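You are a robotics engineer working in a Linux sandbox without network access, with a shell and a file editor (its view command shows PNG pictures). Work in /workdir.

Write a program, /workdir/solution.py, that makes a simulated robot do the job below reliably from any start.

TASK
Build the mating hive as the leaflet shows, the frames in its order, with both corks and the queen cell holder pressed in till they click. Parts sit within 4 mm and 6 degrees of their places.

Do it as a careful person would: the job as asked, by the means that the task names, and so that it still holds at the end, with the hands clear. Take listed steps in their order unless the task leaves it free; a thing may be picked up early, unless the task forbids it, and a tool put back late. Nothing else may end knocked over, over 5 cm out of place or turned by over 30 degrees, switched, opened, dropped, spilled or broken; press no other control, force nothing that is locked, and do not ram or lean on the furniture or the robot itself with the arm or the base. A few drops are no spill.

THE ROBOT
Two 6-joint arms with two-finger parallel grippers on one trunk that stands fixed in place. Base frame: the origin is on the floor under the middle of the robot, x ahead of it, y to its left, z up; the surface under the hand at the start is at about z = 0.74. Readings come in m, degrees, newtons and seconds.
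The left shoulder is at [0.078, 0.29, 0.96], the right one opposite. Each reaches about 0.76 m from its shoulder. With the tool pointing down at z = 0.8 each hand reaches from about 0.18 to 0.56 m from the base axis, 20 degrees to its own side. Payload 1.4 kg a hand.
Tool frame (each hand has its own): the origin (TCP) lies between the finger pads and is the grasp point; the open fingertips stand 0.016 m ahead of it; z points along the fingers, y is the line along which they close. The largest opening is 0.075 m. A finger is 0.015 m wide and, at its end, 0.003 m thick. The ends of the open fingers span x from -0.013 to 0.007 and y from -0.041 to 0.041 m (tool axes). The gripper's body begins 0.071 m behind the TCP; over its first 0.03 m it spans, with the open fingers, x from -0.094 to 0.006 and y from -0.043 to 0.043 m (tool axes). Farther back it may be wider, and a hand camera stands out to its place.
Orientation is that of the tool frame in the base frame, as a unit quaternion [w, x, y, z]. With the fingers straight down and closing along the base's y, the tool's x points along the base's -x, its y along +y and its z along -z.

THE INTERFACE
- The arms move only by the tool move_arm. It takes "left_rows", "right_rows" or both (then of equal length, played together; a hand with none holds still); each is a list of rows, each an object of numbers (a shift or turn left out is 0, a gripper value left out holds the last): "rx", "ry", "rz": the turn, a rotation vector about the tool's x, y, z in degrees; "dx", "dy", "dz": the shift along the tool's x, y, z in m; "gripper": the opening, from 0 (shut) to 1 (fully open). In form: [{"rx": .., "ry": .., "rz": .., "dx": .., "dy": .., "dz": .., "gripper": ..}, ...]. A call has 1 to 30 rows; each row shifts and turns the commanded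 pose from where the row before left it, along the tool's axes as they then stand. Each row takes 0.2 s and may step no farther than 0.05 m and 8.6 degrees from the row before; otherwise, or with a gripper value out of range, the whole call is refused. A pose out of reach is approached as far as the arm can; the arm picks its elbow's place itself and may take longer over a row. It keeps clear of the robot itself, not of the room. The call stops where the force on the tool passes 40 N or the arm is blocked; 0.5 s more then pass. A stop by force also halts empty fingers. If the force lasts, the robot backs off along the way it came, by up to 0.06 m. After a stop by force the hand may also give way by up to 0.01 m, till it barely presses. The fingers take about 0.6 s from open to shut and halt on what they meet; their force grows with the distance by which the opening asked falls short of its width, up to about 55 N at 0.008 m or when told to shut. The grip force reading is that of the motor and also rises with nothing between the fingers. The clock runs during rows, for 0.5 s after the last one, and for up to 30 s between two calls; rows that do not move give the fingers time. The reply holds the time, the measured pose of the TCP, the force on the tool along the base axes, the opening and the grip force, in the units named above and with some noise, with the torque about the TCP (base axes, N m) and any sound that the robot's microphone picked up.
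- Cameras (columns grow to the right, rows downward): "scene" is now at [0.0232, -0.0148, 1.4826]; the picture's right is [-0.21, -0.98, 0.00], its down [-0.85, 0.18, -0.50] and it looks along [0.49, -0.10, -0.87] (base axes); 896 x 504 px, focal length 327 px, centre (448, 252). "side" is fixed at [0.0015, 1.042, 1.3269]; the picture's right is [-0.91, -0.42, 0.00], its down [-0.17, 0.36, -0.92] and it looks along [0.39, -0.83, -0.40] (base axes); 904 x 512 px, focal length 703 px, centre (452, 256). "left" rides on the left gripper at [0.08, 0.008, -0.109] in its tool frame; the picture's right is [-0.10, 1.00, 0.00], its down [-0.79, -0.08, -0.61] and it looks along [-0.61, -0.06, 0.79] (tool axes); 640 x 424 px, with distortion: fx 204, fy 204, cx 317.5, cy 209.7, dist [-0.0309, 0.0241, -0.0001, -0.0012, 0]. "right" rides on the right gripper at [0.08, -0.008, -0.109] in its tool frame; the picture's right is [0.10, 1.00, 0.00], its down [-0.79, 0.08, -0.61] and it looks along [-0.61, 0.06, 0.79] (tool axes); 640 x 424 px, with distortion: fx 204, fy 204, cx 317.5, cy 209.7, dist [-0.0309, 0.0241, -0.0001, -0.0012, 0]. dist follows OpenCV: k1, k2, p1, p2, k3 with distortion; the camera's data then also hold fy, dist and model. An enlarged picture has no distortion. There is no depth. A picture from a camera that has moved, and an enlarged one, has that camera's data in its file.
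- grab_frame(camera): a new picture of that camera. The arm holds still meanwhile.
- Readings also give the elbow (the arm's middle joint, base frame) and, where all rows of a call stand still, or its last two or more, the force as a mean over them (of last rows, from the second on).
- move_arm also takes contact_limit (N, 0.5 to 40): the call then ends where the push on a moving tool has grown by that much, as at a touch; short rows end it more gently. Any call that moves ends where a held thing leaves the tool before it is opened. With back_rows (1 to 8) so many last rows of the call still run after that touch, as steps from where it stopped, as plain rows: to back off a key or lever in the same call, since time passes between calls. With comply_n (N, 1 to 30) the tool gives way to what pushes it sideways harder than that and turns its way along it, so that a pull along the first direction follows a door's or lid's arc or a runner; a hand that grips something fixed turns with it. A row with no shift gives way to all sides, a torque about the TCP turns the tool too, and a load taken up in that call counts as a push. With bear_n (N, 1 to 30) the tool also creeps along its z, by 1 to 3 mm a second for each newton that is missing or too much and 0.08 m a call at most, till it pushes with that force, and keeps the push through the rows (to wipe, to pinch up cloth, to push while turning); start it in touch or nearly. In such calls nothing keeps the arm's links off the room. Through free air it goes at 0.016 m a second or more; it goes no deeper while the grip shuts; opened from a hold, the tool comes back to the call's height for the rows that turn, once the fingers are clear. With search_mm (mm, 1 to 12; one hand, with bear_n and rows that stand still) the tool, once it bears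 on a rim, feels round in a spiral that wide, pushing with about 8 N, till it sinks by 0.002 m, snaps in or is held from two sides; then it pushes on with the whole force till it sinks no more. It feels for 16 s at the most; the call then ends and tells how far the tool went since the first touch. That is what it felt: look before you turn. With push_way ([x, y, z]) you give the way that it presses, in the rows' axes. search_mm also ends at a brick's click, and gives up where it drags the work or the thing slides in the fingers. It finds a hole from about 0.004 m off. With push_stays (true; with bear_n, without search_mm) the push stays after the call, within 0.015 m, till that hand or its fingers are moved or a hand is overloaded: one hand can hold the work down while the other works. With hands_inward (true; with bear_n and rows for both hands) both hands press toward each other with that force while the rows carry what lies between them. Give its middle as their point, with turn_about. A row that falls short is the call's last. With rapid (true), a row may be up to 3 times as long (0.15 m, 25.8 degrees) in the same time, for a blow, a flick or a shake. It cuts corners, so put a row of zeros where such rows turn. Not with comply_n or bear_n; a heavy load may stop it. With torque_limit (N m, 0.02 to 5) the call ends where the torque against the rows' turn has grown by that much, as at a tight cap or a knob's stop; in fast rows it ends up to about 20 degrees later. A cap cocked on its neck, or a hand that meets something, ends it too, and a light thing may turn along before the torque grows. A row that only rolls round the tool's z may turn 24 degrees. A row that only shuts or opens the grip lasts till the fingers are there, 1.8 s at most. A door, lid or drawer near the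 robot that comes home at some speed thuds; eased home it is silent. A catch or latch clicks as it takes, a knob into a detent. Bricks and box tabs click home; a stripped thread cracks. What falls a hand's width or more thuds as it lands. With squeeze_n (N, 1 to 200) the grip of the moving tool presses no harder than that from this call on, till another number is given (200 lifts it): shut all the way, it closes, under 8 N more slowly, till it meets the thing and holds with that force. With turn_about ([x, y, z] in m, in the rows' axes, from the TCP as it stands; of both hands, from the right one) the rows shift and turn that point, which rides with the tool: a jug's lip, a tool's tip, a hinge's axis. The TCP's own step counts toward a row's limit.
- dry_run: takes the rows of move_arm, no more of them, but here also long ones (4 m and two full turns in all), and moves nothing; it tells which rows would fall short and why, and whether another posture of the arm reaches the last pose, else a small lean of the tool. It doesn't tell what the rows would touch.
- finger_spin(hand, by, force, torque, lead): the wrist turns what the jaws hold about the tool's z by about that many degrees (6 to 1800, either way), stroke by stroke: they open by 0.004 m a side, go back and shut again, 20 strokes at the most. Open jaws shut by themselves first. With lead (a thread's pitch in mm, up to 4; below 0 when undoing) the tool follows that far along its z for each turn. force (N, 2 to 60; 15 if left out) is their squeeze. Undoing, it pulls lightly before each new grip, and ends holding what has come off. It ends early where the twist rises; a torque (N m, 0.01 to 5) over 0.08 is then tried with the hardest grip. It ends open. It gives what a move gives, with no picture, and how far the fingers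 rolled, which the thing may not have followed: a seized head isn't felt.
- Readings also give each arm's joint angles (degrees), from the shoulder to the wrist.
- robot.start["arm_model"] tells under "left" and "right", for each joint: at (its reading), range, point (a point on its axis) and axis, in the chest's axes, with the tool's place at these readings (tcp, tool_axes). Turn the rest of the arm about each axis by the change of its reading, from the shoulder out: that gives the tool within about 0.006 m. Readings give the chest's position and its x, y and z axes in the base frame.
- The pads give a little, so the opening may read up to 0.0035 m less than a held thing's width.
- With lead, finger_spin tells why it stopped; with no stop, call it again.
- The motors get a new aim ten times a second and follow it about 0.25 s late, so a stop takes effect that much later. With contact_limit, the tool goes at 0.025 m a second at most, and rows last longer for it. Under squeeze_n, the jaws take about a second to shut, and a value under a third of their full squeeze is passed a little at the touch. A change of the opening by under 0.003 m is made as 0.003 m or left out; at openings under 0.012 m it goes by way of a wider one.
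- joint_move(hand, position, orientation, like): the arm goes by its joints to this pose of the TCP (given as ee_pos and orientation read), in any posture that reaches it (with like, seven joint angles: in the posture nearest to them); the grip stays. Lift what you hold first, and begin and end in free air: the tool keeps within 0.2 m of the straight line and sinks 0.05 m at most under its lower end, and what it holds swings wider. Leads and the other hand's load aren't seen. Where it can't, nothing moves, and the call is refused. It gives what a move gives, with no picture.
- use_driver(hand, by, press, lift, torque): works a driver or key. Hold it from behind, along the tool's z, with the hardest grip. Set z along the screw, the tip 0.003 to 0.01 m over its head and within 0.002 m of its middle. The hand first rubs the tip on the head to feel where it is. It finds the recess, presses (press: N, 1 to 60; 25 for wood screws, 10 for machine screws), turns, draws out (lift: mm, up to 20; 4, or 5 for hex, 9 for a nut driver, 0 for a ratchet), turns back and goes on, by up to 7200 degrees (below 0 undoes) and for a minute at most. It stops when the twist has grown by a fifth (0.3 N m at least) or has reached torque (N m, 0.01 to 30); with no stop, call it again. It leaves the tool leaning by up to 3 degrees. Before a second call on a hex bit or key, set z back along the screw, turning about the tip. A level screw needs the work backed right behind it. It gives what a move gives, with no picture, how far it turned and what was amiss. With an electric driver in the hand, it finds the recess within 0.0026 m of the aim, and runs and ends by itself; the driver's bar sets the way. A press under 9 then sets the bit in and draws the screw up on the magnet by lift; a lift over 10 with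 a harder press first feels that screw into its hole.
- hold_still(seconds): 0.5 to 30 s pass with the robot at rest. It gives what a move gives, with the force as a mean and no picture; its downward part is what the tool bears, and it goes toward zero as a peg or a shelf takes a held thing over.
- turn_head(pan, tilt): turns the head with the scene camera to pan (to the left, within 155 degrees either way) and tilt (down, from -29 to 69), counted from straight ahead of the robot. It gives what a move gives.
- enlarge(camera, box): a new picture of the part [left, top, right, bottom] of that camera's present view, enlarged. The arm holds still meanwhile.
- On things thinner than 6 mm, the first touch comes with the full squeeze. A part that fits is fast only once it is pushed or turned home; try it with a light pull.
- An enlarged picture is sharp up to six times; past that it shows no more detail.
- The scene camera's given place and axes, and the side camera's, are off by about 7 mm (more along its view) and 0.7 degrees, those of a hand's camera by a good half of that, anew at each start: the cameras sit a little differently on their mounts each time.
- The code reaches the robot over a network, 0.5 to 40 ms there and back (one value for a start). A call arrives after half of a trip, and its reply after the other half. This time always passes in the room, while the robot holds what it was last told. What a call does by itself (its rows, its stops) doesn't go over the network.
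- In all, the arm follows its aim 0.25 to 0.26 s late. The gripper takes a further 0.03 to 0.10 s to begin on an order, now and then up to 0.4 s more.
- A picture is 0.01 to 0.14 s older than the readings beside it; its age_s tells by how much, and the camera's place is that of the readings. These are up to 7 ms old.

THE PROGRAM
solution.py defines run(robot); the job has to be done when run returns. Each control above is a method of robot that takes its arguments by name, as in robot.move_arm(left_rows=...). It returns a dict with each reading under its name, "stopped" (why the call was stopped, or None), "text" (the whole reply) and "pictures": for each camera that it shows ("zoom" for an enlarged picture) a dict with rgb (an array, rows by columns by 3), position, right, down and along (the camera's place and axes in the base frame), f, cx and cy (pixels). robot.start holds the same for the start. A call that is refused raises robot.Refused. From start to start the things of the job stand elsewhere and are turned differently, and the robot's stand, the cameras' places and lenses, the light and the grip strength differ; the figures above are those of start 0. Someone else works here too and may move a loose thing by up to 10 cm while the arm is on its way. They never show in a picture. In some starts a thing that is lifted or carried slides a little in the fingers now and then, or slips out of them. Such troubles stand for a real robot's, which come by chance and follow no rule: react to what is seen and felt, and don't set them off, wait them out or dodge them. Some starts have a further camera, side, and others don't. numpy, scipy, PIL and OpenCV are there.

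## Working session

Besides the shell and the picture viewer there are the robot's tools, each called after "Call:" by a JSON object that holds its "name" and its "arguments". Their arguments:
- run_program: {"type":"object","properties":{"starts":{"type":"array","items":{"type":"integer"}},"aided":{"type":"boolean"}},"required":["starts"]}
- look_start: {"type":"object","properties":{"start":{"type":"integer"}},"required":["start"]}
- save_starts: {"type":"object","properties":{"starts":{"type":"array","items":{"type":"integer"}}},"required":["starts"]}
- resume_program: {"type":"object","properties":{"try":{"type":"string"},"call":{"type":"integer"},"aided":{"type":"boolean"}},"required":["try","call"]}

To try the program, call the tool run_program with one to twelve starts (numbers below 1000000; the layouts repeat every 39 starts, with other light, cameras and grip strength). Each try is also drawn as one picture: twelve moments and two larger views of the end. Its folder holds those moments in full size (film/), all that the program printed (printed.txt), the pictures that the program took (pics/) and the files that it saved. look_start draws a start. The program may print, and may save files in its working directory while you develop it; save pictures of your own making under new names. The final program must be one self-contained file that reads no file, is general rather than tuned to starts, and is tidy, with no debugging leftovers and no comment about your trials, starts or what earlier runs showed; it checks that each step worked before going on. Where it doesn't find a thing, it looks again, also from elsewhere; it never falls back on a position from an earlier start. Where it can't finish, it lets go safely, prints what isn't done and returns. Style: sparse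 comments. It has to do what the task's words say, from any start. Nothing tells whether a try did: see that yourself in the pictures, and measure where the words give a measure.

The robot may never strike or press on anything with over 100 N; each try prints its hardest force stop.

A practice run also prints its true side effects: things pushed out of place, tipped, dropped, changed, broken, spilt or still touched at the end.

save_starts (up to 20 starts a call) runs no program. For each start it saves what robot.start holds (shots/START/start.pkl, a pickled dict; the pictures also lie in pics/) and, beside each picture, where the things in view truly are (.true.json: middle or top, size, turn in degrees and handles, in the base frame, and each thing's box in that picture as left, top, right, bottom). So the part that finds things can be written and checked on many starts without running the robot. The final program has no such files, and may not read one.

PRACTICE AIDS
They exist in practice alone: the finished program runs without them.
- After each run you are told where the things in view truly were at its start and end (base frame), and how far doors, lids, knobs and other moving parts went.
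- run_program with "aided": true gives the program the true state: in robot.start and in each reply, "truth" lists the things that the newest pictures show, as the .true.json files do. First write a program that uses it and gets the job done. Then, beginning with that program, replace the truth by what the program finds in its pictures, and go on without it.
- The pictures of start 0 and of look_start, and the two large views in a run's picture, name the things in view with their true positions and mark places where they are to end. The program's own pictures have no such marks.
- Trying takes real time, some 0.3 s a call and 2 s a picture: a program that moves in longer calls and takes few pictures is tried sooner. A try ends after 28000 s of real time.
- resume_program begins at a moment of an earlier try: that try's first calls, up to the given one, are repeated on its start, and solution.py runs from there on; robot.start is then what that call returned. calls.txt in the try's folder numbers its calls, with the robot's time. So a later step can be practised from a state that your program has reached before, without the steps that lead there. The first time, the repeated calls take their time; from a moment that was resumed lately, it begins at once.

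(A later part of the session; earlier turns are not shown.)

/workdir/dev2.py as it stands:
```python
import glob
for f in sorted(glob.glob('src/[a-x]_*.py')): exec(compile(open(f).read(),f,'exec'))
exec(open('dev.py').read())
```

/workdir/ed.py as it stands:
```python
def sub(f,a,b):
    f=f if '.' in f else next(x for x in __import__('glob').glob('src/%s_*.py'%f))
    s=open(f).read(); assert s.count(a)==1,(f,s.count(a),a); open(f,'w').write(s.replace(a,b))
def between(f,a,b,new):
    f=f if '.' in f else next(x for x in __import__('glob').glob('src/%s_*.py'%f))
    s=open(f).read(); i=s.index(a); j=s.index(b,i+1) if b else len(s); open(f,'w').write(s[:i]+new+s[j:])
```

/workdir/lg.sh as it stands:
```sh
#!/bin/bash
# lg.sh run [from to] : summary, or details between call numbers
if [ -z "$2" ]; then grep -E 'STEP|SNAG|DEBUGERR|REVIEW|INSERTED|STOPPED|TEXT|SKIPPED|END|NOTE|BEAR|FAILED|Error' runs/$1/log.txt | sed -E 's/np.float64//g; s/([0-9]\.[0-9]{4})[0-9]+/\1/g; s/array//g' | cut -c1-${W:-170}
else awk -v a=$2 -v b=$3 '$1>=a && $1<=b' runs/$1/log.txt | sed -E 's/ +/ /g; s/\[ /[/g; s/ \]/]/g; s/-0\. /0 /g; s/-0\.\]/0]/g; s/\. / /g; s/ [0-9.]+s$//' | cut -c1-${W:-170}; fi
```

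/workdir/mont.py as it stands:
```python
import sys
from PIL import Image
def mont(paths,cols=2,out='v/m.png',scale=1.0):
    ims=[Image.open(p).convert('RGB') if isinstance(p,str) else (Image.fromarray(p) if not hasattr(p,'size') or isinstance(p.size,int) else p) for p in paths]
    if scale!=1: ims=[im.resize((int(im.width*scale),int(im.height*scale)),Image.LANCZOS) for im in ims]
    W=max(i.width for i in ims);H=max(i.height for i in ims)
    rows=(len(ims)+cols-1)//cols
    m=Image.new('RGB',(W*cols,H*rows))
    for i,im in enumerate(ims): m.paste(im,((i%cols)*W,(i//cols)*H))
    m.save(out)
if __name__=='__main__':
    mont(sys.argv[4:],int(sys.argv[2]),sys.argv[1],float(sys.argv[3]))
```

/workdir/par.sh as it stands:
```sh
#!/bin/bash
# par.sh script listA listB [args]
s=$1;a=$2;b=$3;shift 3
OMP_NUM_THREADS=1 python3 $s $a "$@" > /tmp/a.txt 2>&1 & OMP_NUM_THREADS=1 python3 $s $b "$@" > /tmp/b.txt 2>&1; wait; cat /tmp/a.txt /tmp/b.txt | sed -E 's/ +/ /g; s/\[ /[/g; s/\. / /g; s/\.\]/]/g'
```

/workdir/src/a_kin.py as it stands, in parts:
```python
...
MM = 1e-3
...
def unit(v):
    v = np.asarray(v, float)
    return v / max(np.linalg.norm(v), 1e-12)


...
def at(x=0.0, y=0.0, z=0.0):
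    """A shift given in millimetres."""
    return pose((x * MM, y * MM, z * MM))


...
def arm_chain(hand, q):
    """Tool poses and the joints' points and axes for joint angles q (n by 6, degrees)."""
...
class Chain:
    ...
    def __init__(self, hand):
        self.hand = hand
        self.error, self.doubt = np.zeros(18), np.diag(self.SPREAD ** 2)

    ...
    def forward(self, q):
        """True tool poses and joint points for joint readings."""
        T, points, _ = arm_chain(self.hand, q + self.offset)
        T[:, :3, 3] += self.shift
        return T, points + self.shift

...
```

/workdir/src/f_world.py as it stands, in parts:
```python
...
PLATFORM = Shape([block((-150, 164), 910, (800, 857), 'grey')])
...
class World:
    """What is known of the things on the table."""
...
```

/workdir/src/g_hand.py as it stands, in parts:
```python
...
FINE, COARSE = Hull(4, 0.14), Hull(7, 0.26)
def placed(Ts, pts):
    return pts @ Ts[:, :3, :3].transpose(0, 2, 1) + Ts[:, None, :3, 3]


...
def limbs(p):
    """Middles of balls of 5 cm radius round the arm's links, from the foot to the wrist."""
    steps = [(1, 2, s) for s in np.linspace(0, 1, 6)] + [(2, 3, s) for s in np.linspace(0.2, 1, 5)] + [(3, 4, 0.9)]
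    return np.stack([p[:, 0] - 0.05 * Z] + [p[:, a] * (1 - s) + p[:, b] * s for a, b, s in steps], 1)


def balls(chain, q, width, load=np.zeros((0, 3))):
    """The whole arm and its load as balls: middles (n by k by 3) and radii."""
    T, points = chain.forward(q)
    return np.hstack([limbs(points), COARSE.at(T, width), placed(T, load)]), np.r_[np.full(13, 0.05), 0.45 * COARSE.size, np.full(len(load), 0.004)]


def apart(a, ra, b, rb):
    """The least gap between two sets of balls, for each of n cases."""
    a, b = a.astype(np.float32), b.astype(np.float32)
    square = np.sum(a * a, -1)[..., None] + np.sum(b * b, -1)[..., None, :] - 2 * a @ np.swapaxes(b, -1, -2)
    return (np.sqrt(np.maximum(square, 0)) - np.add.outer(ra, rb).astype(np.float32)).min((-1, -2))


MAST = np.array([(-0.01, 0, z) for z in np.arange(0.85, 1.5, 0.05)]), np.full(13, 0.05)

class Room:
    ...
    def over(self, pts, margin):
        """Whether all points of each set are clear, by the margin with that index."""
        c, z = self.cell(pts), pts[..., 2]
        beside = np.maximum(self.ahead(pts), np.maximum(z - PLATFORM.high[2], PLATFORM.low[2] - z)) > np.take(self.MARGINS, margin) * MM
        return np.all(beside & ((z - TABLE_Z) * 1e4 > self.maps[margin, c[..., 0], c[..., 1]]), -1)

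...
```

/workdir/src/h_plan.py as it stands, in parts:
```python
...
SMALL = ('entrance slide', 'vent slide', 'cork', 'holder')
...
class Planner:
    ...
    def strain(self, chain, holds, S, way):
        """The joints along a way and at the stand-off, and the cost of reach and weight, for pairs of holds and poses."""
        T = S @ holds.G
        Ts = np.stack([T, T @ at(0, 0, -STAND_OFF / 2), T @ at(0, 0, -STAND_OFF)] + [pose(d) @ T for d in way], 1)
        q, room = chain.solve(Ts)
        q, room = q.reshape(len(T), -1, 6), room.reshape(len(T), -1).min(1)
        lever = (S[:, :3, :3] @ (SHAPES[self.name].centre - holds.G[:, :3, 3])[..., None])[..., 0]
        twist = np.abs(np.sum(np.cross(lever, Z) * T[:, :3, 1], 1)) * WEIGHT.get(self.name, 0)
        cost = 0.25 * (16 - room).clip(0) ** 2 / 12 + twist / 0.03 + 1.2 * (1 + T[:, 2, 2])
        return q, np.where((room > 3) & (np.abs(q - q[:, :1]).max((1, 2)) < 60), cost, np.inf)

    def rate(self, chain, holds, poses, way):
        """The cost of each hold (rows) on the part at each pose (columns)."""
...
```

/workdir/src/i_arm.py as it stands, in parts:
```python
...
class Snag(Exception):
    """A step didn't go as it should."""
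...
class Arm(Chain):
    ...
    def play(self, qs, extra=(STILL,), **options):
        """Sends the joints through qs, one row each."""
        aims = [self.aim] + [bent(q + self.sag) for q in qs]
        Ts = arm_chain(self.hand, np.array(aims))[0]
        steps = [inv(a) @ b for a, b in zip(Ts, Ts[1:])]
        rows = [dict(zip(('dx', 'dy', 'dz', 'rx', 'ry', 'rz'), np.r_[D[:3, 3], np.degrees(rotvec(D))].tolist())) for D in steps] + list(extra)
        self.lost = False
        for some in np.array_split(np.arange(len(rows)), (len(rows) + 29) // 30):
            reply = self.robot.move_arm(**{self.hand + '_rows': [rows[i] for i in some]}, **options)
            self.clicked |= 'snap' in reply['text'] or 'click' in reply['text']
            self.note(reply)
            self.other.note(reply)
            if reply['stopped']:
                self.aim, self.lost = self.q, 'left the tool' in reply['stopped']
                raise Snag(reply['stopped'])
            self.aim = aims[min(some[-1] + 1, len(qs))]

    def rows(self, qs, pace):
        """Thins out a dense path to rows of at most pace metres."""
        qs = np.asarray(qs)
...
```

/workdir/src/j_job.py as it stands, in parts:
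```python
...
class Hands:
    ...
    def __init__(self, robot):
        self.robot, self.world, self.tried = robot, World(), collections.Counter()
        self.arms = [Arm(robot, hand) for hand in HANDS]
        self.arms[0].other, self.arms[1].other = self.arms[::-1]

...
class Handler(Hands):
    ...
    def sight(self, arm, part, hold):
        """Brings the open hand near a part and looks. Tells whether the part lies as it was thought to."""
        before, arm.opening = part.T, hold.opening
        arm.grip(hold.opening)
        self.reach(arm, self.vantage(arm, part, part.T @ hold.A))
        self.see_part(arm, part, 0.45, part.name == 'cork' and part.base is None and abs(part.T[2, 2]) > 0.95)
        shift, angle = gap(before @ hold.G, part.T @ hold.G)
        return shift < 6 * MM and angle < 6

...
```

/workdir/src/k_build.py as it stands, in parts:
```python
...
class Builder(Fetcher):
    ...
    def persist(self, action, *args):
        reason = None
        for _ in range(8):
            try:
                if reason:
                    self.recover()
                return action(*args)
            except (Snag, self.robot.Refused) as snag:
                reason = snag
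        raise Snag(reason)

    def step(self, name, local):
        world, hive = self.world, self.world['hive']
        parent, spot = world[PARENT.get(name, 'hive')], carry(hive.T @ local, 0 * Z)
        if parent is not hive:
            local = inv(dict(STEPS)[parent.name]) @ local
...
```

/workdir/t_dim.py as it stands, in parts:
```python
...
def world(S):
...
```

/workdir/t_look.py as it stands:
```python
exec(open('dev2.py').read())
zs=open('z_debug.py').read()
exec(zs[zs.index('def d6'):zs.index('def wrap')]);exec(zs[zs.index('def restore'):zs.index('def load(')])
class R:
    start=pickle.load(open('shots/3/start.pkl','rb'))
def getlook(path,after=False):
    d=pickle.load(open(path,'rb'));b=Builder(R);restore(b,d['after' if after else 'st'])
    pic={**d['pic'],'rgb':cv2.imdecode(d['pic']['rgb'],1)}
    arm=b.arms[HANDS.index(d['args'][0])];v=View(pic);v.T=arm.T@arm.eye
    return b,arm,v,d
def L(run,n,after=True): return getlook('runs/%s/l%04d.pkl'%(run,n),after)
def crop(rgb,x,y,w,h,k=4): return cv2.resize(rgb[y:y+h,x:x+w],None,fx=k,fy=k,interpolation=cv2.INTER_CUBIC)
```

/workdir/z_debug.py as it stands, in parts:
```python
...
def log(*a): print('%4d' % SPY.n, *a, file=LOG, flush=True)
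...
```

```bash
cd /workdir; cat > t_tmp.py <<'E'
exec(open('t_look.py').read())
np.set_printoptions(precision=0,suppress=True,linewidth=200)
for run,n in (('016_start12',41),('016_start12',43),('016_start12',68),('016_start8',68),('016_start8',70),('016_start8',95)):
    try: b,arm,v,d=L(run,n)
    except Exception as e: print(run,n,e); continue
    T,p,_=arm_chain(arm.hand,arm.q); h=FINE.at(T,arm.width)[0]
    print(run,n,arm.hand,arm.q,'tcp',T[0,:3,3]*1e3,'z',T[0,:3,2]*100,'x',T[0,:3,0]*100)
    print('  pts',p[0,1:5].ravel()*1e3)
    k=np.argsort(h[:,0])[:3]; print('  hull min x',(h[k]*1e3).ravel(), 'platform', b.world.platform.T[:3,3]*1e3, 'shift', arm.shift*1e3,'true tcp',arm.T[:3,3]*1e3)
    m=h[(h[:,2]>0.78)&(h[:,2]<0.88)]; print('  in platform height min x', m[m[:,0].argmin()]*1e3)
E
python3 t_tmp.py; W=150 ./lg.sh 016_start12 38 48;  W=150 ./lg.sh 016_start8 64 72
```

```text
016_start12 41 left [ 66.  44.  93.   6.  63. -15.] tcp [ 207. -197.  800.] z [-20. -67. -72.] x [ -8.  74. -67.]
  pts [  68.  282.  960.  142.  113. 1149.  226.  -78. 1008.  244. -119.  948.]
  hull min x [ 169. -156.  840.  170. -141.  857.  170. -166.  848.] platform [-1.  1.  0.] shift [7. 3. 0.] true tcp [ 213. -180.  792.]
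  in platform height min x [ 169. -156.  840.]
016_start12 43 left [ 68.  49.  89.   5.  63. -14.] tcp [ 202. -214.  783.] z [-21. -66. -72.] x [ -7.  74. -67.]
  pts [  68.  282.  960.  143.   97. 1133.  223.  -96.  991.  240. -136.  932.]
  hull min x [ 164. -173.  823.  165. -182.  831.  165. -158.  840.] platform [-1.  1.  0.] shift [7. 4. 0.] true tcp [ 208. -197.  774.]
  in platform height min x [ 164. -173.  823.]
016_start12 68 left [ 67.  46.  93.   4.  63. -14.] tcp [ 202. -204.  790.] z [-21. -67. -71.] x [ -7.  74. -67.]
  pts [  68.  282.  960.  142.  106. 1142.  222.  -84.  997.  239. -125.  938.]
  hull min x [ 164. -163.  830.  165. -148.  847.  165. -173.  838.] platform [-1.  1.  0.] shift [ 6.  3. -0.] true tcp [ 208. -188.  782.]
  in platform height min x [ 164. -163.  830.]
016_start8 68 right [ 46.  14. 133.  29.  68. -56.] tcp [222. -95. 799.] z [-22.  30. -93.] x [ 18. -92. -34.]
  pts [  74. -286.  960.  119. -239. 1216.  247. -108. 1042.  250. -104.  968.]
  hull min x [168. -35. 882. 169. -42. 905. 173. -61. 897.] platform [-2. -2.  0.] shift [13. -2.  2.] true tcp [ 220. -110.  798.]
  in platform height min x [173. -48. 868.]
016_start8 70 right [ 48.  18. 135.  22.  69. -54.] tcp [215. -86. 777.] z [-21.  31. -93.] x [ 19. -92. -35.]
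  pts [  73. -285.  960.  128. -225. 1211.  238. -102. 1020.  242.  -96.  947.]
  hull min x [161. -27. 861. 162. -33. 883. 166. -53. 876.] platform [-2. -2.  0.] shift [13. -3.  2.] true tcp [ 214. -102.  776.]
  in platform height min x [161. -27. 861.]
016_start8 95 right [ 48.  17. 136.  22.  68. -54.] tcp [213. -88. 779.] z [-22.  32. -92.] x [ 18. -92. -36.]
  pts [  73. -285.  960.  126. -228. 1212.  237. -106. 1022.  242. -100.  948.]
  hull min x [160. -30. 864. 161. -36. 886. 165. -56. 879.] platform [-2. -2.  0.] shift [13. -3.  1.] true tcp [ 212. -103.  778.]
  in platform height min x [160. -30. 864.]
 38 go l [65 38 91 17 63 -17.] qerr [0.1 -0.2 -0.1 0.3 -0.2 -0.1] sag [0 -0.1 0.4 -0.5 0 0.2]
 39 look l f514 arm[1.5 3.8 -3.4 1 -0.2 0.] m0.84 | vent slide 0.95/183 [0 0.7 -0.1 -0.4 0.3 0.5] T:vent[-2 5 1.]
 40 go l [66 44 94 6 63 -15.] qerr [0.1 0.3 -0.1 -0.2 0.1 0.4] sag [-0.1 -0.4 0.5 -0.3 -0.1 -0.1]
 41 look l f516 arm[-0.3 0.4 -1.9 0.2 0 -0.2] m0.85 | vent slide 0.92/115 [-0.7 0.4 -0.5 0.1 0.2 -0.8] T:vent[-2 5 1.]
 42 TEXT left hand out of reach, approached as far as the arm can: row 5 (row 5: the arm would meet the robot's body; short by 0.006 m and 0.0 degrees
 42 glide l err [1.7 4.2 6.6 0.1 0 0] F [-1.7 3.4 1.1]
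 43 look l f513 arm[0.8 0.5 -0.9 0 0 0] m0.79 | vent slide 0.81/151 [0.4 -1.1 0.6 -1 -0.1 0.8] T:vent[-2 4 1.]
 44 glide l err [3 5.1 6 1 0.1 -0.8] F [-1.6 3.7 1.6]
 45 look l f513 arm[0 0 0 0 0 0] m0.78 | vent slide 0.81/151 [0 -0.5 -0.2 0.1 0 0.] T:vent[-2 4 1.]
 46 glide l err [3 5.5 6.1 0.9 0.2 -0.8] F [-2 3.7 1.4]
 47 look l f513 arm[0 0 0 0 0 0] m0.78 | vent slide 0.81/151 [0 -0.1 0 0 0 0.] T:vent[-2 4 1.]
 47 SNAG the fingers do not get round the vent slide ['sort_out', '<genexpr>', 'free', 'fetch', 'close_on']
 47 RECOVER
 48 grip l [49.] ->48.9
 65 go r [45 9 131 36 69 -57.] qerr [0.1 -0.1 0.1 0.1 0 -0.4] sag [0 0 0 -0.2 -0.1 0.1]
 66 look r f514 arm[1.3 -3.2 -0.5 -0.8 -0.2 -0.1] m0.93 | entrance slide 0.93/309 [-0.4 -0.3 0.3 -0.5 0.9 0.4] T:entr[-1 1 1.]
 67 go r [46 14 133 29 69 -56.] qerr [0 0.1 0.2 -0.4 -0.1 0.1] sag [0.1 0 -0.2 0.1 0 0.]
 68 look r f514 arm[0.2 -0.5 -0.1 0 0.1 0.] m0.83 | entrance slide 0.71/343 [-0.6 0.4 -0.5 0.4 -1 -0.7] T:entr[-1 2 1.]
 69 TEXT right hand out of reach, approached as far as the arm can: row 5 (row 5: the arm would meet the robot's body; short by 0.007 m and 0.0 degree
 69 glide r err [2.8 -1.6 10.2 0 0.6 0.6] F [-0.1 -0.6 0.4]
 70 look r f516 arm[0.7 -0.5 -0.4 0.1 0.1 -0.1] m0.74 | entrance slide 0.63/345 [-0.3 0.9 -0.5 -0.2 0 0.4] T:entr[-1 3 0]
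 71 glide r err [3.7 -2.8 10.1 0.3 0.7 0.1] F [0.3 -1.3 1.4]
 72 look r f516 arm[0 0 -0.2 0.1 0 0] m0.78 | entrance slide 0.69/345 [0.4 -0.2 0.3 -0.5 0.6 0.5] T:entr[-1 3 0]
```

```bash
cd /workdir; cp -r src src_old6; cat > e7.py <<'E'
from ed import *
sub('g',"""        T, points = chain.forward(q)
        arm, grades = limbs(points), np.array(self.GRADES)[grade]
        good = self.over(FINE.at(T, width), grades[:, (FINE.pts[:, 2] < -0.008).astype(int)]) & self.over(arm[:, 5:], 4)
        if load is not None:
            good &= self.over(placed(T, load), grades[:, :1])
        i = np.flatnonzero(good)
""","""        T, points = chain.forward(q)
        arm, grades = limbs(points), np.array(self.GRADES)[grade]
        good = self.over(FINE.at(T, width), grades[:, (FINE.pts[:, 2] < -0.008).astype(int)]) & self.over(arm[:, 5:], 4)
        if load is not None:
            good &= self.over(placed(T, load), grades[:, :1])

        # The robot keeps clear of its platform by its own readings, wherever the hand truly is.
        i = np.flatnonzero(good & (T[:, 0, 3] < 0.36) & (T[:, 2, 3] < 0.96))
        read = FINE.at(arm_chain(chain.hand, q[i])[0], width[i])
        good[i] = ~np.all((read > PLATFORM.low - 7 * MM) & (read < PLATFORM.high + 7 * MM), -1).any(1)
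        i = np.flatnonzero(good)
""")
sub('i',"""                raise Snag(reply['stopped'])
""","""                raise Snag(reply['stopped'])
            if 'out of reach' in reply['text']:
                self.aim = self.q + self.sag
                raise Snag('the %s arm falls short' % self.hand)
""")
# mishaps
sub('a',"""        self.hand = hand
        self.error""","""        self.hand, self.mishaps = hand, collections.defaultdict(list)
        self.error""")
sub('h',"""        cost = 0.25 * (16 - room).clip(0) ** 2 / 12 + twist / 0.03 + 1.2 * (1 + T[:, 2, 2])
""","""        cost = 0.25 * (16 - room).clip(0) ** 2 / 12 + twist / 0.03 + 1.2 * (1 + T[:, 2, 2])
        for G in chain.mishaps[self.name]:
            cost += 0.3 + 1.5 * np.exp(-np.sum(((holds.G - G)[:, :3] / (0.6, 0.6, 0.6, 0.025)) ** 2, (1, 2)))
""")
sub('j',"""        self.robot, self.world, self.tried = robot, World(), collections.Counter()
""","""        self.robot, self.world, self.tried, self.attempt = robot, World(), collections.Counter(), None
""")
sub('j',"""        before, arm.opening = part.T, hold.opening
""","""        before, arm.opening, self.attempt = part.T, hold.opening, (arm, part.name, hold.G)
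""")
sub('k',"""                reason = snag
        raise Snag(reason)
""","""                reason = snag
                if self.attempt:
                    arm, name, G = self.attempt
                    arm.mishaps[name].append(G)
                self.attempt = None
        raise Snag(reason)
""")
E
python3 e7.py; W=200 ./lg.sh 016_start0 | head -70
```

```text
  13 NOTE search [('tray', ([ 374.8, -146.7,  756.1]), ([ 0., -0.,  1.]), np.True_), ('holder', ([318.3,  -2.7, 749.7]), ([ 1. , -0. ,  0.2]), np.True_), ('cork', ([ 293.3, -285.5,  750.1]), ([-0.,  0
  33 NOTE prepare
  33 NOTE scan 
  33 STEP 0 side wall real 223s clock 94
  52 NOTE hand_over left 
  93 INSERTED 
  93 STEP 1 side wall real 462s clock 225
 126 INSERTED 
 126 STEP 2 vent wall real 568s clock 295
 138 SNAG the fingers do not get round the vent wall ['step', 'advance', 'pick', 'take', 'close_on']
 149 NOTE search [] missing []
 149 REVIEW missing [] []
 162 SNAG the fingers do not get round the vent wall ['step', 'advance', 'pick', 'take', 'close_on']
 173 NOTE search [] missing []
 173 REVIEW missing [] []
 187 NOTE set_down left 
 211 SNAG the fingers do not get round the vent wall ['step', 'advance', 'pick', 'take', 'close_on']
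 222 NOTE search [('vent wall', ([ 317.8, -101.7,  785.9]), ([0., 0., 1.]), np.True_)] missing []
 222 REVIEW missing [] [('vent wall', ([ 317.8, -101.7,  785.9]))]
 262 INSERTED 
 262 STEP 3 entrance wall real 1077s clock 575
 273 NOTE set_down left 
 316 INSERTED 
 316 STEP 4 vent slide real 1303s clock 704
 326 NOTE hand_over right 
 363 SNAG the vent slide does not sit at its place ['run', 'step', 'advance', 'insert', 'confirm']
 374 NOTE search [('vent slide', ([537.4,  27.8, 754.3]), ([-0. ,  1. , -0.1]), np.True_)] missing []
 374 REVIEW missing [] [('vent slide', ([537.4,  27.8, 754.3]))]
 389 NOTE hand_over left 
 412 NOTE hand_over right 
 445 SNAG the vent slide does not sit at its place ['run', 'step', 'advance', 'insert', 'confirm']
 456 NOTE search [('vent slide', ([533. ,  27. , 754.4]), ([-0. ,  1. , -0.1]), np.True_)] missing []
 456 REVIEW missing [] [('vent slide', ([533. ,  27. , 754.4]))]
 467 NOTE hand_over left 
 485 NOTE hand_over right 
 516 SNAG the vent slide does not sit at its place ['run', 'step', 'advance', 'insert', 'confirm']
 527 NOTE search [('vent slide', ([540.4,  26.1, 753.9]), ([-0. ,  1. , -0.1]), np.False_)] missing []
 527 REVIEW missing [] [('vent slide', ([540.4,  26.1, 753.9]))]
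 527 NOTE scan  ['vent slide']
 531 NOTE search [('vent slide', ([539.6,  27.1, 754.9]), ([0. , 1. , 0.1]), np.True_)] missing []
 531 NOTE fetch vent slide  [539.6  27.1 754.9]
 551 NOTE scan  ['vent slide']
 553 NOTE search [('vent slide', ([ 309.3, -116.8,  745.5]), ([-0. ,  0.9,  0.4]), np.False_)] missing []
 553 NOTE scan  ['vent slide']
 558 NOTE search [('vent slide', ([ 309.9, -117.4,  745.5]), ([-0. ,  0.9,  0.4]), np.True_)] missing []
 568 NOTE hand_over right 
 600 SNAG the vent slide does not sit at its place ['run', 'step', 'advance', 'insert', 'confirm']
 612 NOTE search [('vent slide', ([546. ,  27.2, 745.8]), ([0. , 1. , 0.1]), np.True_)] missing []
 612 REVIEW missing [] [('vent slide', ([546. ,  27.2, 745.8]))]
 612 NOTE fetch vent slide  [546.   27.2 745.8]
 617 NOTE fetch vent slide  [540.3  29.6 754.6]
 634 NOTE scan  ['vent slide']
 640 NOTE search [('vent slide', ([ 310.3, -110.9,  746. ]), ([-0. ,  0.9,  0.4]), np.True_)] missing []
 650 NOTE hand_over right 
 682 SNAG the vent slide does not sit at its place ['run', 'step', 'advance', 'insert', 'confirm']
 694 NOTE search [('vent slide', ([527.7,  41.4, 745.5]), ([-0. ,  0.9,  0.4]), np.True_)] missing []
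 694 REVIEW missing [] [('vent slide', ([527.7,  41.4, 745.5]))]
 705 NOTE hand_over left 
 726 NOTE hand_over right 
 760 SNAG the vent slide does not sit at its place ['run', 'step', 'advance', 'insert', 'confirm']
 772 NOTE search [('vent slide', ([543.5,  29.2, 746.5]), ([0. , 1. , 0.1]), np.True_)] missing []
 772 REVIEW missing [] [('vent slide', ([543.5,  29.2, 746.5]))]
 772 NOTE fetch vent slide  [543.5  29.2 746.5]
 779 NOTE fetch vent slide  [538.1  29.5 752.5]
 799 NOTE scan  ['vent slide']
 801 NOTE search [('vent slide', ([ 326.3, -176.7,  745.5]), ([-0. ,  0.9,  0.4]), np.True_)] missing []
 816 NOTE hand_over right 
 846 SNAG the vent slide does not sit at its place ['run', 'step', 'advance', 'insert', 'confirm']
 858 NOTE search [('vent slide', ([545.4,  25.9, 745.3]), ([0. , 1. , 0.2]), np.False_)] missing []
 858 REVIEW missing [] [('vent slide', ([545.4,  25.9, 745.3]))]
```

```bash
cd /workdir; W=170 ./lg.sh 016_start0 126 138;  W=170 ./lg.sh 016_start0 187 232
```

```text
 126 look l f403 arm[1.9 1.3 -0.6 0.1 0.2 0.2] m0.74 | side wall 0.78/318 [0.3 0.6 -1.3 0 0.1 0.] T:side[0 6 0]
 126 INSERTED 
 126 STEP 2 vent wall real 568s clock 295
 126 PLAN vent wall left set down 11.2 [39 0 46.5] y z [0.5 0 -0.9] S [327.5 413.1 740.]
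 127 grip l [24.] ->22.7
 129 go l [-3 70 29 84 59 90.] qerr [-0.1 -0.3 0.2 -0.8 0.5 -0.3] sag [-0.1 0.2 0.1 -0.2 -0.4 0.1]
 130 look l f516 arm[-4.1 -1.1 0 -0.1 -0.2 -0.4] m0.71 | vent wall 0.84/327 [0.1 0.2 0 0 0.1 -0.2] T:vent[-4 7 0.]
 131 go l [-2 73 34 77 59 92.] qerr [0 -0.3 0.8 -0.2 -0.1 0.1] sag [-0.1 0.4 -0.7 -0.1 -0.2 0]
 132 look l f513 arm[0.8 0.9 0.3 -0.2 0 0.2] m0.63 | vent wall 0.89/327 [-0.2 0.1 0 0 0.1 0.] T:vent[-4 7 0.]
 133 glide l err [1.7 2.6 7.7 -0.4 -0.6 0.2] F [-0.9 1.7 7.9]
 134 look l f513 arm[0.7 2.2 3.1 -0.2 0 0.3] m0.83 | vent wall 0.95/253 [-0.8 0.2 0 0 0.5 0.2] T:vent[-4 7 0.]
 135 glide l err [2.6 2.9 10.4 -0.7 -0.7 0.2] F [1.6 4.5 10.5]
 136 look l f516 arm[0 0.6 0.5 -0.1 0.1 0.1] m0.82 | vent wall 0.95/259 [-0.2 -1.1 0 -0.1 0.3 0.] T:vent[-4 7 0.]
 137 glide l err [2.4 3.8 10.5 -0.6 -1.1 0.3] F [2.2 4.5 10.3]
 138 look l f513 arm[0 0.2 0.3 0 0 0.] m0.85 | vent wall 0.95/264 [0.1 -0.7 0 0 -0.1 0] T:vent[-4 7 0.]
 138 SNAG the fingers do not get round the vent wall ['step', 'advance', 'pick', 'take', 'close_on']
 138 RECOVER
 187 look l f235 arm[-0.4 -0.4 -0.5 0.2 0 0] m0.74 | held 0.93/217 [-1 -0.2 0 -0.3 0.5 -0.1] T:vent[-3 7 0.]
 187 NOTE set_down left 
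 189 go l [54 37 102 4 69 -19.] qerr [0 -1.4 2.2 -0.7 0 0] sag [-0.1 0.1 0.6 -1.2 -0.2 0.1]
 190 look l f237 arm[-2.3 4.5 -0.3 0.5 0.2 0.1] m0.89 | held 0.91/216 [-0.1 0.1 -0.3 0.1 -0.3 -0.2] T:vent[0 4 1.]
 191 glide l err [-0.4 0.7 -0.9 0 -0.1 0] F [-1.8 2.5 0.4]
 192 glide l err [1.6 -0.9 4.1 -0.6 -0.4 0.1] F [-0.8 2.7 7.7]
 193 glide l err [0.5 -0.1 0.7 -0.4 0.2 0] F [-0.9 0.1 4.1]
 194 grip l [12 24.] ->24.1
 195 glide l err [2.3 -0.7 -1.3 -0.5 -0.3 0.3] F [1.3 -2.2 -2.]
 196 look l f324 arm[-1.6 0.9 -0.3 0.2 0.1 -0.1] m0.90 | vent wall 0.86/174 [2.2 0.9 0.3 0.5 0.3 0.3] T:vent[0 5 0.]
 196 PLAN vent wall right place 1.6 [-18.8 0 79.2] y z [-0.7 0 -0.7] S [538.8 -8 763.5]
 199 go l [-110 0 65 85 90 0.] qerr [0.1 0.9 -1.1 -0.4 -0.4 -0.2] sag [-0.2 -0.8 1.8 -0.9 0.2 0.3]
 200 grip r [24.] ->22.5
 202 go r [16 7 127 37 42 -78.] qerr [-0.9 0 -0.3 1 -0.3 -0.9] sag [0.5 -0.3 0.6 -0.8 -0.1 0.3]
 203 look r f368 arm[1.5 -2.8 -0.1 -0.3 -0.4 -0.1] m0.80 | vent wall 0.71/219 [-0.7 0.6 -0.1 0 0 -0.7] T:vent[0 5 0.]
 204 go r [18 10 131 27 42 -75.] qerr [0.3 -0.2 0.1 -0.3 -0.1 0.2] sag [0.2 -0.1 0.5 -0.5 0 0.1]
 205 look r f368 arm[-0.1 0 0.1 -0.1 -0.1 0.1] m0.81 | vent wall 0.74/241 [-2 0 0.1 -0.1 -0.1 2.3] T:vent[-2 5 0.] BAD dark frame 0.19/82
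 206 glide r err [-1.1 0.6 1.2 0.5 -0.3 0.3] F [0.4 -0.4 1.2]
 207 look r f336 arm[1.1 -1.4 -0.2 -0.1 -0.1 -0.2] m0.87 | vent wall 0.78/220 [-2.2 -0.9 0.1 0 -0.1 2.7] T:vent[-5 4 0.]
 208 glide r err [0.4 -0.4 -0.5 -0.1 -0.4 -0.4] F [-2 -1.3 1.5]
 209 look r f333 arm[-0.1 0 0 0 -0.1 0.] m0.88 | vent wall 0.78/224 [-1.9 0.3 0 0 -0.1 2.1] T:vent[-7 4 0.]
 210 glide r err [1.2 0.2 -1 0 -0.3 -0.2] F [-2 0 1.1]
 211 look r f332 arm[-0.3 0.5 0 0 0 0.1] m0.89 | vent wall 0.82/215 [-4.9 0.1 0.1 0.5 -1.5 5.5] T:vent[-12 4 0.]
 211 SNAG the fingers do not get round the vent wall ['step', 'advance', 'pick', 'take', 'close_on']
 211 RECOVER
 212 grip r [24.] ->22.5
 213 glide r err [0.1 -0.1 -1.5 -0.1 -0.2 -0.1] F [2.8 0.2 -0.8]
 215 go r [-110 0 65 85 90 0.] qerr [0.4 0.4 -0.3 -0.3 -0.3 0.1] sag [-0.2 -0.5 0.8 -0.3 0.3 0.]
 222 NOTE search [('vent wall', array([317.8, -101.7, 785.9]), array([0., 0., 1.]), np.True_)] missing []
 222 REVIEW missing [] [('vent wall', array([317.8, -101.7, 785.9]))]
 222 PLAN vent wall left place 1.6 [-18.8 0 79.2] y z [-0.7 0 -0.7] S [540.8 -7.4 763.5]
 223 grip l [24.] ->24.1
 226 go l [50 22 111 9 69 -19.] qerr [-0.1 -0.7 1.1 -0.1 0.6 0.7] sag [-0.1 -0.1 0.7 -0.7 -0.4 -0.5]
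 227 look l f362 arm[-0.1 4 -0.4 0.4 0 0.3] m0.83 | vent wall 0.71/211 [0.3 -0.5 0.2 0.1 0 -0.1] T:vent[7 6 0.]
 228 go l [51 27 111 3 69 -18.] qerr [0 -0.2 0.4 -0.2 -0.4 -0.5] sag [-0.1 0 0.3 -0.6 0 0.1]
 229 look l f362 arm[0 0.5 -0.3 0.1 0 0] m0.83 | vent wall 0.75/296 [0.1 0.3 0.2 0 0 -0.2] T:vent[7 6 0.]
 230 glide l err [-1.6 1.6 2.1 -0.1 0 -0.5] F [-2.7 2.7 1.1]
 231 look l f331 arm[0.1 0.6 -0.2 0.1 0.1 0.] m0.81 | vent wall 0.59/287 [-0.8 -0.6 0 0 0.1 -0.8] T:vent[6 5 0.]
 232 glide l err [-0.1 2 1.7 0 0.1 0.2] F [-1.9 1.7 0.8]
```

```bash
cd /workdir; python3 mont.py /tmp/m.jpg 2 0.8 runs/016_start0/o0203.jpg runs/016_start0/o0205.jpg runs/016_start0/o0209.jpg runs/016_start0/o0211.jpg
```

```text
(no output)
```

View /tmp/m.jpg

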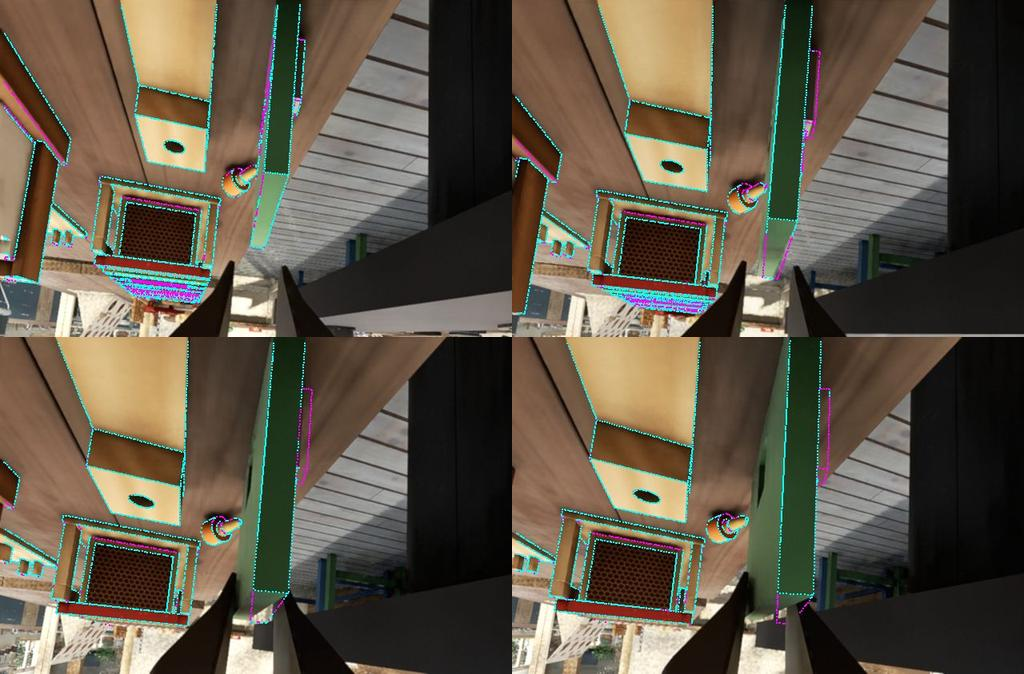

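```bash
cd /workdir; cat > t_held.py <<'E'
exec(open('t_look.py').read())
import re
np.set_printoptions(precision=1,suppress=True,linewidth=200)
def seqs(run):
    out=[];cur=None
    for ln in open('runs/%s/log.txt'%run):
        w=ln.split()
        if len(w)<2 or not w[0].isdigit(): continue
        if w[1]=='grip' : cur=None
        if w[1]=='look' and '| held' in ln:
            T=[(m[0],np.array(m[1].split(),float)) for m in re.findall(r'T:(\w+)\[([^\]]*)\]',ln)]
            if cur is None: cur=[];out.append(cur)
            cur.append((int(w[0]),T))
    return out
if __name__=='__main__':
  for s in sys.argv[1].split(','):
    run='016_start'+s
    for q in seqs(run):
        line=[]
        for n,T in q:
            if len(T)==2 and T[1][0]=='hive':
                b,arm,v,d=L(run,n); p=arm.load
                if p.name in SMALL+('roof','crown board'): break
                e=(T[0][1]-T[1][1])@p.T[:3,:3]; line.append('%+.0f,%+.0f'%(e[0],e[2]))
                eye=(arm.T@arm.eye)[:3,3]-arm.T[:3,3]; el=np.degrees(np.arcsin(unit(eye)[2]))
        if line: print(s,q[0][0],p.name[:6],'xyz'[np.abs(arm.G[:3,1]).argmax()],'el%.0f'%el,' '.join(line[:9]),flush=True)
E
./par.sh t_held.py 0,1,5,7,8,9 10,11,12,13,14,18 | awk '{bad=0; for(i=6;i<=NF;i++){split($i,a,","); if(a[1]>2||a[1]<-2||a[2]>2||a[2]<-2)bad=1}; n++; if(bad)print} END{print n}'
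```

```text
(no output)
```

```bash
cd /workdir; cat par.sh; ./par.sh t_held.py 0,1,5,7,8,9 10,11,12,13,14,18 > /tmp/held.txt 2>&1; wc -l /tmp/held.txt; python3 - <<'E'
n=0
for ln in open('/tmp/held.txt'):
    w=ln.split(); 
    try:
        es=[tuple(map(float,x.split(','))) for x in w if ',' in x]
    except: print(ln); continue
    if any(abs(a)>2 or abs(b)>2 for a,b in es) or 'wall' in ln or 'entr' in ln or 'vent' in ln or 'side' in ln: print(ln.strip())
E
```

```text
#!/bin/bash
# par.sh script listA listB [args]
s=$1;a=$2;b=$3;shift 3
OMP_NUM_THREADS=1 python3 $s $a "$@" > /tmp/a.txt 2>&1 & OMP_NUM_THREADS=1 python3 $s $b "$@" > /tmp/b.txt 2>&1; wait; cat /tmp/a.txt /tmp/b.txt | sed -E 's/ +/ /g; s/\[ /[/g; s/\. / /g; s/\.\]/]/g'
0 /tmp/held.txt
```

```bash
cd /workdir; sed -i "s/^if __name__=='__main__':/if sys.argv[0]=='t_held.py':/" t_held.py; python3 t_held.py 5 | head; grep -m3 "held" runs/016_start5/log.txt | cut -c1-250;  grep -m2 "held.*hive" runs/016_start5/log.txt | cut -c1-250; grep -m2 "hive.*held" runs/016_start5/log.txt | cut -c1-250
```

```text
  49 look r f335 arm[ 0.4 -2.8  0.6 -0.7 -0.3 -0.2] m0.87 | held 0.00/0 [0. 0. 0. 0. 0. 0.] 0.4s
  73 look r f335 arm[-0.1 -0.6 -2.1 -0.1  0.3  0. ] m0.86 | held 0.83/337 [ 0.4  0.1 -0.3  0.  -1.1  0.1] T:side[-3.  7. -1.] 0.2s
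  76 look r f337 arm[-0.3  0.8  1.5  0.3 -0.1 -0.1] m0.86 | hive 0.91/216 [-0.9 -0.2  0.1 -0.  -0.   0.1] | held 0.83/497 [-0.1 -0.   0.1 -0.   0.   0. ] T:side[3. 7. 0.] 0.3s
 610 look r f513 arm[ 0.5 -0.3  1.3  0.5 -0.2 -0.1] m0.81 | crown board 0.86/261 [ 0.2 -0.4 -0.   0.1  0.5 -0. ] | held 0.50/91 [-0.1  0.   0.2 -0.1  0.3  0. ] T:crow[2. 6. 0.] BAD hive 0.03/59 0.8s
 612 look r f516 arm[ 0.4  0.6  0.7  0.1 -0.1  0. ] m0.80 | crown board 0.88/235 [ 0.2  0.  -0.1 -0.2  0.1 -0.1] | held 0.68/88 [-0.7  0.   1.4  0.   0.5 -0.1] T:crow[3. 6. 0.] BAD hive 0.07/55 0.8s
  76 look r f337 arm[-0.3  0.8  1.5  0.3 -0.1 -0.1] m0.86 | hive 0.91/216 [-0.9 -0.2  0.1 -0.  -0.   0.1] | held 0.83/497 [-0.1 -0.   0.1 -0.   0.   0. ] T:side[3. 7. 0.] 0.3s
  78 look r f336 arm[-0.  -0.4  0.4  0.1 -0.  -0.1] m0.88 | hive 0.93/158 [-0.1 -0.  -0.  -0.  -0.  -0. ] | held 0.87/497 [ 0.  -0.  -0.1  0.  -0.1  0. ] T:side[3. 7. 0.] 0.2s
```

```bash
cd /workdir; cat > t_held.py <<'E'
exec(open('t_look.py').read())
import re
np.set_printoptions(precision=1,suppress=True,linewidth=200)
def seqs(run):
    out=[];cur=None;refs=[];conf=False
    for ln in open('runs/%s/log.txt'%run):
        w=ln.split()
        if len(w)<2 or not w[0].isdigit(): continue
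        if w[1]=='grip' : cur=None
        T=[np.array(m[1].split(),float) for m in re.findall(r'T:(\w+)\[([^\]]*)\]',ln)]
        if w[1]=='look': last=T
        if w[1]=='INSERTED' and last: refs.append((int(w[0]),last[0]))
        if w[1]=='look' and '| held' in ln and T:
            if cur is None: cur=[];out.append(cur)
            cur.append([int(w[0]),T[0],'| hive' in ln])
    for q in out:
        for e in q:
            near=sorted(refs,key=lambda r:abs(r[0]-e[0]))[:5]
            e[1]=e[1]-np.median([r[1] for r in near],0) if near else e[1]*np.nan
    return out
if sys.argv[0]=='t_held.py':
  for s in sys.argv[1].split(','):
    run='016_start'+s
    for q in seqs(run):
        line=[]
        for n,e,hv in q:
            if hv:
                b,arm,v,d=L(run,n); p=arm.load
                if p.name in SMALL+('roof','crown board'): break
                e=e@p.T[:3,:3]; line.append('%+.0f,%+.0f'%(e[0],e[2]))
                eye=(arm.T@arm.eye)[:3,3]-arm.T[:3,3]; el=np.degrees(np.arcsin(unit(eye)[2]))
        if line: print(s,q[0][0],p.name[:4],'xyz'[np.abs(arm.G[:3,1]).argmax()],'el%.0f'%el,' '.join(line[:9]),flush=True)
E
./par.sh t_held.py 0,1,5,7,8,9 10,11,12,13,14,18 > /tmp/held.txt 2>&1; wc -l /tmp/held.txt; python3 - <<'E'
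n=0
for ln in open('/tmp/held.txt'):
    w=ln.split(); 
    try:
        es=[tuple(map(float,x.split(','))) for x in w if ',' in x]
    except: print(ln); continue
    if any(abs(a)>2 or abs(b)>2 for a,b in es) or 'entr' in ln or 'vent' in ln: print(ln.strip())
E
```

```text
114 /tmp/held.txt
0 238 vent y el10 +1,+0 +2,-0 +1,+0 +1,+0 +1,+0 +0,-0 +2,-0
0 301 entr y el41 +1,-2 +1,-2 +1,-2
1 155 vent y el-11 -2,-1 -2,-2 -2,-3 -2,-2 -2,-2 -1,-1 -3,-0 -4,-0 -4,+1
1 257 vent y el34 -0,-0 +1,-0 +0,+0 +1,-0 +1,-0 -0,+0 +1,+0
5 126 vent y el10 +1,-0 +1,-0 +2,-1
5 186 entr y el40 +2,-0 +2,+0 +1,+1
7 377 vent y el24 +0,-1 +0,-1 -0,-1
7 425 entr y el38 -1,+1 -2,+0 -2,+0 -2,-0 -1,+0
7 545 feed y el23 -3,+1 +0,+1 -0,+1
8 176 side x el6 -1,-1 -1,-1 -1,-1 -2,-1 -2,-1 -2,-1 -3,-1
8 269 vent y el37 +1,+0 +1,+0 +1,-0
8 322 entr y el35 +2,-1 +2,-1 +2,-1 +2,-1 +1,-0 +1,+2
8 457 feed y el44 +0,-2 -16,-9 -15,-13 -11,-11 -9,-8 -8,-6
8 776 dumm y el37 +1,-3 +0,-2 +0,-3 +0,-2
9 181 vent y el22 +1,+1 -0,+0 +1,-0 +1,+0
9 238 entr y el23 +0,+1 +1,+0 +0,+0
9 384 feed y el22 -3,-0 +1,-1 +1,-0
10 251 vent y el23 +1,+2 -0,+3 +1,+2 -1,+1 +2,+3 +1,+3 +0,+1 +2,+3
10 318 entr y el23 -2,-1 -1,-1 -2,-1
10 483 feed y el23 +3,+0 +1,+0 +1,-0 +0,+0
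11 172 side y el31 -7,+2 -7,+2 -7,+2 -6,+2 -7,+2 -7,+2 -7,+1 -6,+2 -6,+1
11 286 vent y el40 -1,-1 -0,-2 +0,-1 +0,-1 +1,-1
11 338 entr y el39 -0,+0 +1,+0 +1,+0
13 124 vent y el7 +1,-1 +1,-0 +0,+0 +1,-1
13 182 entr y el37 +2,-0 +1,+0 +2,-0 +2,-1
13 325 hone y el37 +0,+1 +0,+0 -0,+3
13 373 dark y el21 -1,-4 +0,-3 -1,-3
14 157 vent y el40 -2,+1 -1,+1 -1,+1
14 207 entr y el40 -2,+0 -1,+1 -1,+1
14 370 feed y el36 -3,+2 -22,-14 -20,-10 -17,-7 -16,-6
14 650 hone y el42 -0,+2 +0,+4 -0,+4
14 745 dark y el41 -0,+2 +0,+3 -1,+3
14 782 dark y el43 -1,+3 +0,+3 -3,+1 +0,+2 -1,+3 +0,+3 -2,+2
18 225 side y el26 -5,+1 -4,+1 -4,+0 -4,+0 -4,+0 -4,+1 -4,+0 -3,+0 -4,+1
18 355 vent y el24 +0,+0 +1,-0 +0,+0
18 403 entr y el39 -2,+0 -1,+0 -1,-0 -2,-0 -2,+1 -1,+1 -1,+1 -1,+1 -2,-0
```

```bash
cd /workdir; W=190 ./lg.sh 016_start11 150 176 | grep -v "^ *[0-9]* go\|glide"; W=190 ./lg.sh 016_start18 205 229 | grep -v "^ *[0-9]* go\|glide"; python3 mont.py /tmp/m.jpg 2 0.8 runs/016_start11/o0172.jpg runs/016_start18/o0225.jpg
```

```text
 150 look l f338 arm[-0.2 0.2 -1.2 0.1 0.1 0] m0.80 | hive 0.76/195 [-0.2 0.2 0 0 0 0.] | held 0.65/359 [0 0 0.1 0 0 0] T:side[6 4 0.]
 156 grip l [12 24.] ->24.5
 157 before confirm [-1 -1.6 0.6 -0.2 -0.3 0.1]
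 158 look l f366 arm[-0.6 -0.2 -0.5 0 0.1 -0.1] m0.81 | side wall 0.70/105 [0.1 0.1 0.2 -0.2 0.1 -0.1] T:side[5 3 0.]
 158 INSERTED 
 158 STEP 1 side wall real 673s clock 377
 158 PLAN side wall left place 0.5 [2 0 79.5] y z [0.5 0 -0.9] S [388.3 -87.8 763.7]
 159 grip l [24.] ->24.5
 161 look l f370 arm[0.6 -1.4 2 -0.5 -0.3 0.2] m0.74 | side wall 0.93/400 [0.7 0 0 0 -0.5 0] T:side[3 3 0.]
 163 look l f354 arm[-0.2 -0.3 -0.2 -0.1 0 0] m0.70 | side wall 0.69/395 [-0.8 0.1 0 0 0.7 0] T:side[3 3 0.]
 165 look l f330 arm[0.8 1.7 1.2 0.1 -0.1 0.1] m0.71 | side wall 0.67/390 [0.1 -0.4 0 0 -0.2 0.1] T:side[3 3 0.]
 167 look l f329 arm[-0.1 0.2 -0.3 0 0.1 0.1] m0.70 | side wall 0.65/392 [0 0 0 0 -0.1 0] T:side[3 3 0.]
 169 look l f328 arm[0 0 0 0 0 0.] m0.71 | side wall 0.66/394 [-0.1 0.1 0 0 0 0.] T:side[3 3 0.]
 170 grip l [12 7 0 0.] ->9.6
 172 look l f328 arm[0.1 -0.2 -0.7 -0.1 -0.1 0] m0.74 | held 0.77/461 [-1.5 -0.3 2.4 -0.2 -1.1 0.1] T:side[4 6 1.]
 175 look l f328 arm[-2.3 0.3 -2.9 0.4 0.2 0] m0.83 | hive 0.78/169 [0.2 -0.4 0 0 0 0.1] | held 0.75/462 [-5.2 -0.4 -2.5 0 0.1 0] T:side[6 10 3.]
 175 SNAG the side wall has slid in the fingers ['step', 'advance', 'insert', 'see', 'see_load']
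 175 RECOVER
 176 look l f329 arm[0 0 0 0 0 0] m0.81 | hive 0.78/169 [-0.1 0.1 0.1 0 0 0.] | held 0.74/464 [-0.4 0 0.4 0.1 0.2 0] T:side[6 10 3.]
 176 PLAN side wall left place 0.3 [7.9 0 85.5] y z [0.5 0 -0.9] S [388.2 -87.8 763.8]
 205 before confirm [-0.1 2.5 0.5 0.4 0 0]
 206 look r f368 arm[-0.3 1.1 -1.1 -0.1 0.2 0.3] m0.78 | side wall 0.74/225 [0.1 -1.1 0.3 -0.3 -0.2 -0.1] T:side[3 -3 0.]
 206 INSERTED 
 206 STEP 1 side wall real 1098s clock 575
 206 PLAN side wall left place 2.9 [-26 0 79.5] y z [0.5 0 -0.9] S [386.4 -140.6 763.6]
 210 grip l [24.] ->22.7
 213 look l f366 arm[2.6 -0.7 2.7 -0.5 -0.5 0.2] m0.74 | side wall 0.89/323 [1 7.3 0 0 -0.2 -0.4] T:side[5 -2 0.]
 213 PLAN side wall left place 2.9 [-26 0 79.5] y z [0.5 0 -0.9] S [387 -141.2 763.7]
 214 grip l [24.] ->22.7
 216 look l f366 arm[-0.2 -1.6 0 -0.1 0 -0.3] m0.71 | side wall 0.71/391 [0.2 0.4 0 0 0 0.1] T:side[6 -1 0.]
 218 look l f352 arm[0.4 0.1 -0.2 0 0 0.1] m0.68 | side wall 0.71/386 [0 0.1 0 0 0 0] T:side[6 -1 0.]
 220 look l f322 arm[0.3 1.2 1.6 -0.2 0 0.1] m0.72 | side wall 0.66/382 [-0.1 0 0 0.1 0 0.] T:side[5 -1 0.]
 222 look l f323 arm[-0.3 -0.2 -1.3 0 0 0.] m0.74 | side wall 0.68/382 [-0.2 0.7 0.1 0.2 0.4 -0.2] T:side[6 -1 0.]
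 223 grip l [12 7 0 0.] ->9.5
 225 look l f322 arm[0.6 -0.2 -0.1 0 -0.1 0] m0.72 | held 0.78/455 [-2.6 -0.3 2.9 0 -0.5 -0.5] T:side[7 3 1.]
 228 look l f322 arm[-0.9 -0.2 -3 0.6 -0.2 -0.3] m0.84 | hive 0.78/165 [-1.5 2.1 0.2 0 0 -0.2] | held 0.82/454 [0 -0.1 -0.2 -0.2 0.1 0.1] T:side[3 4 1.]
```

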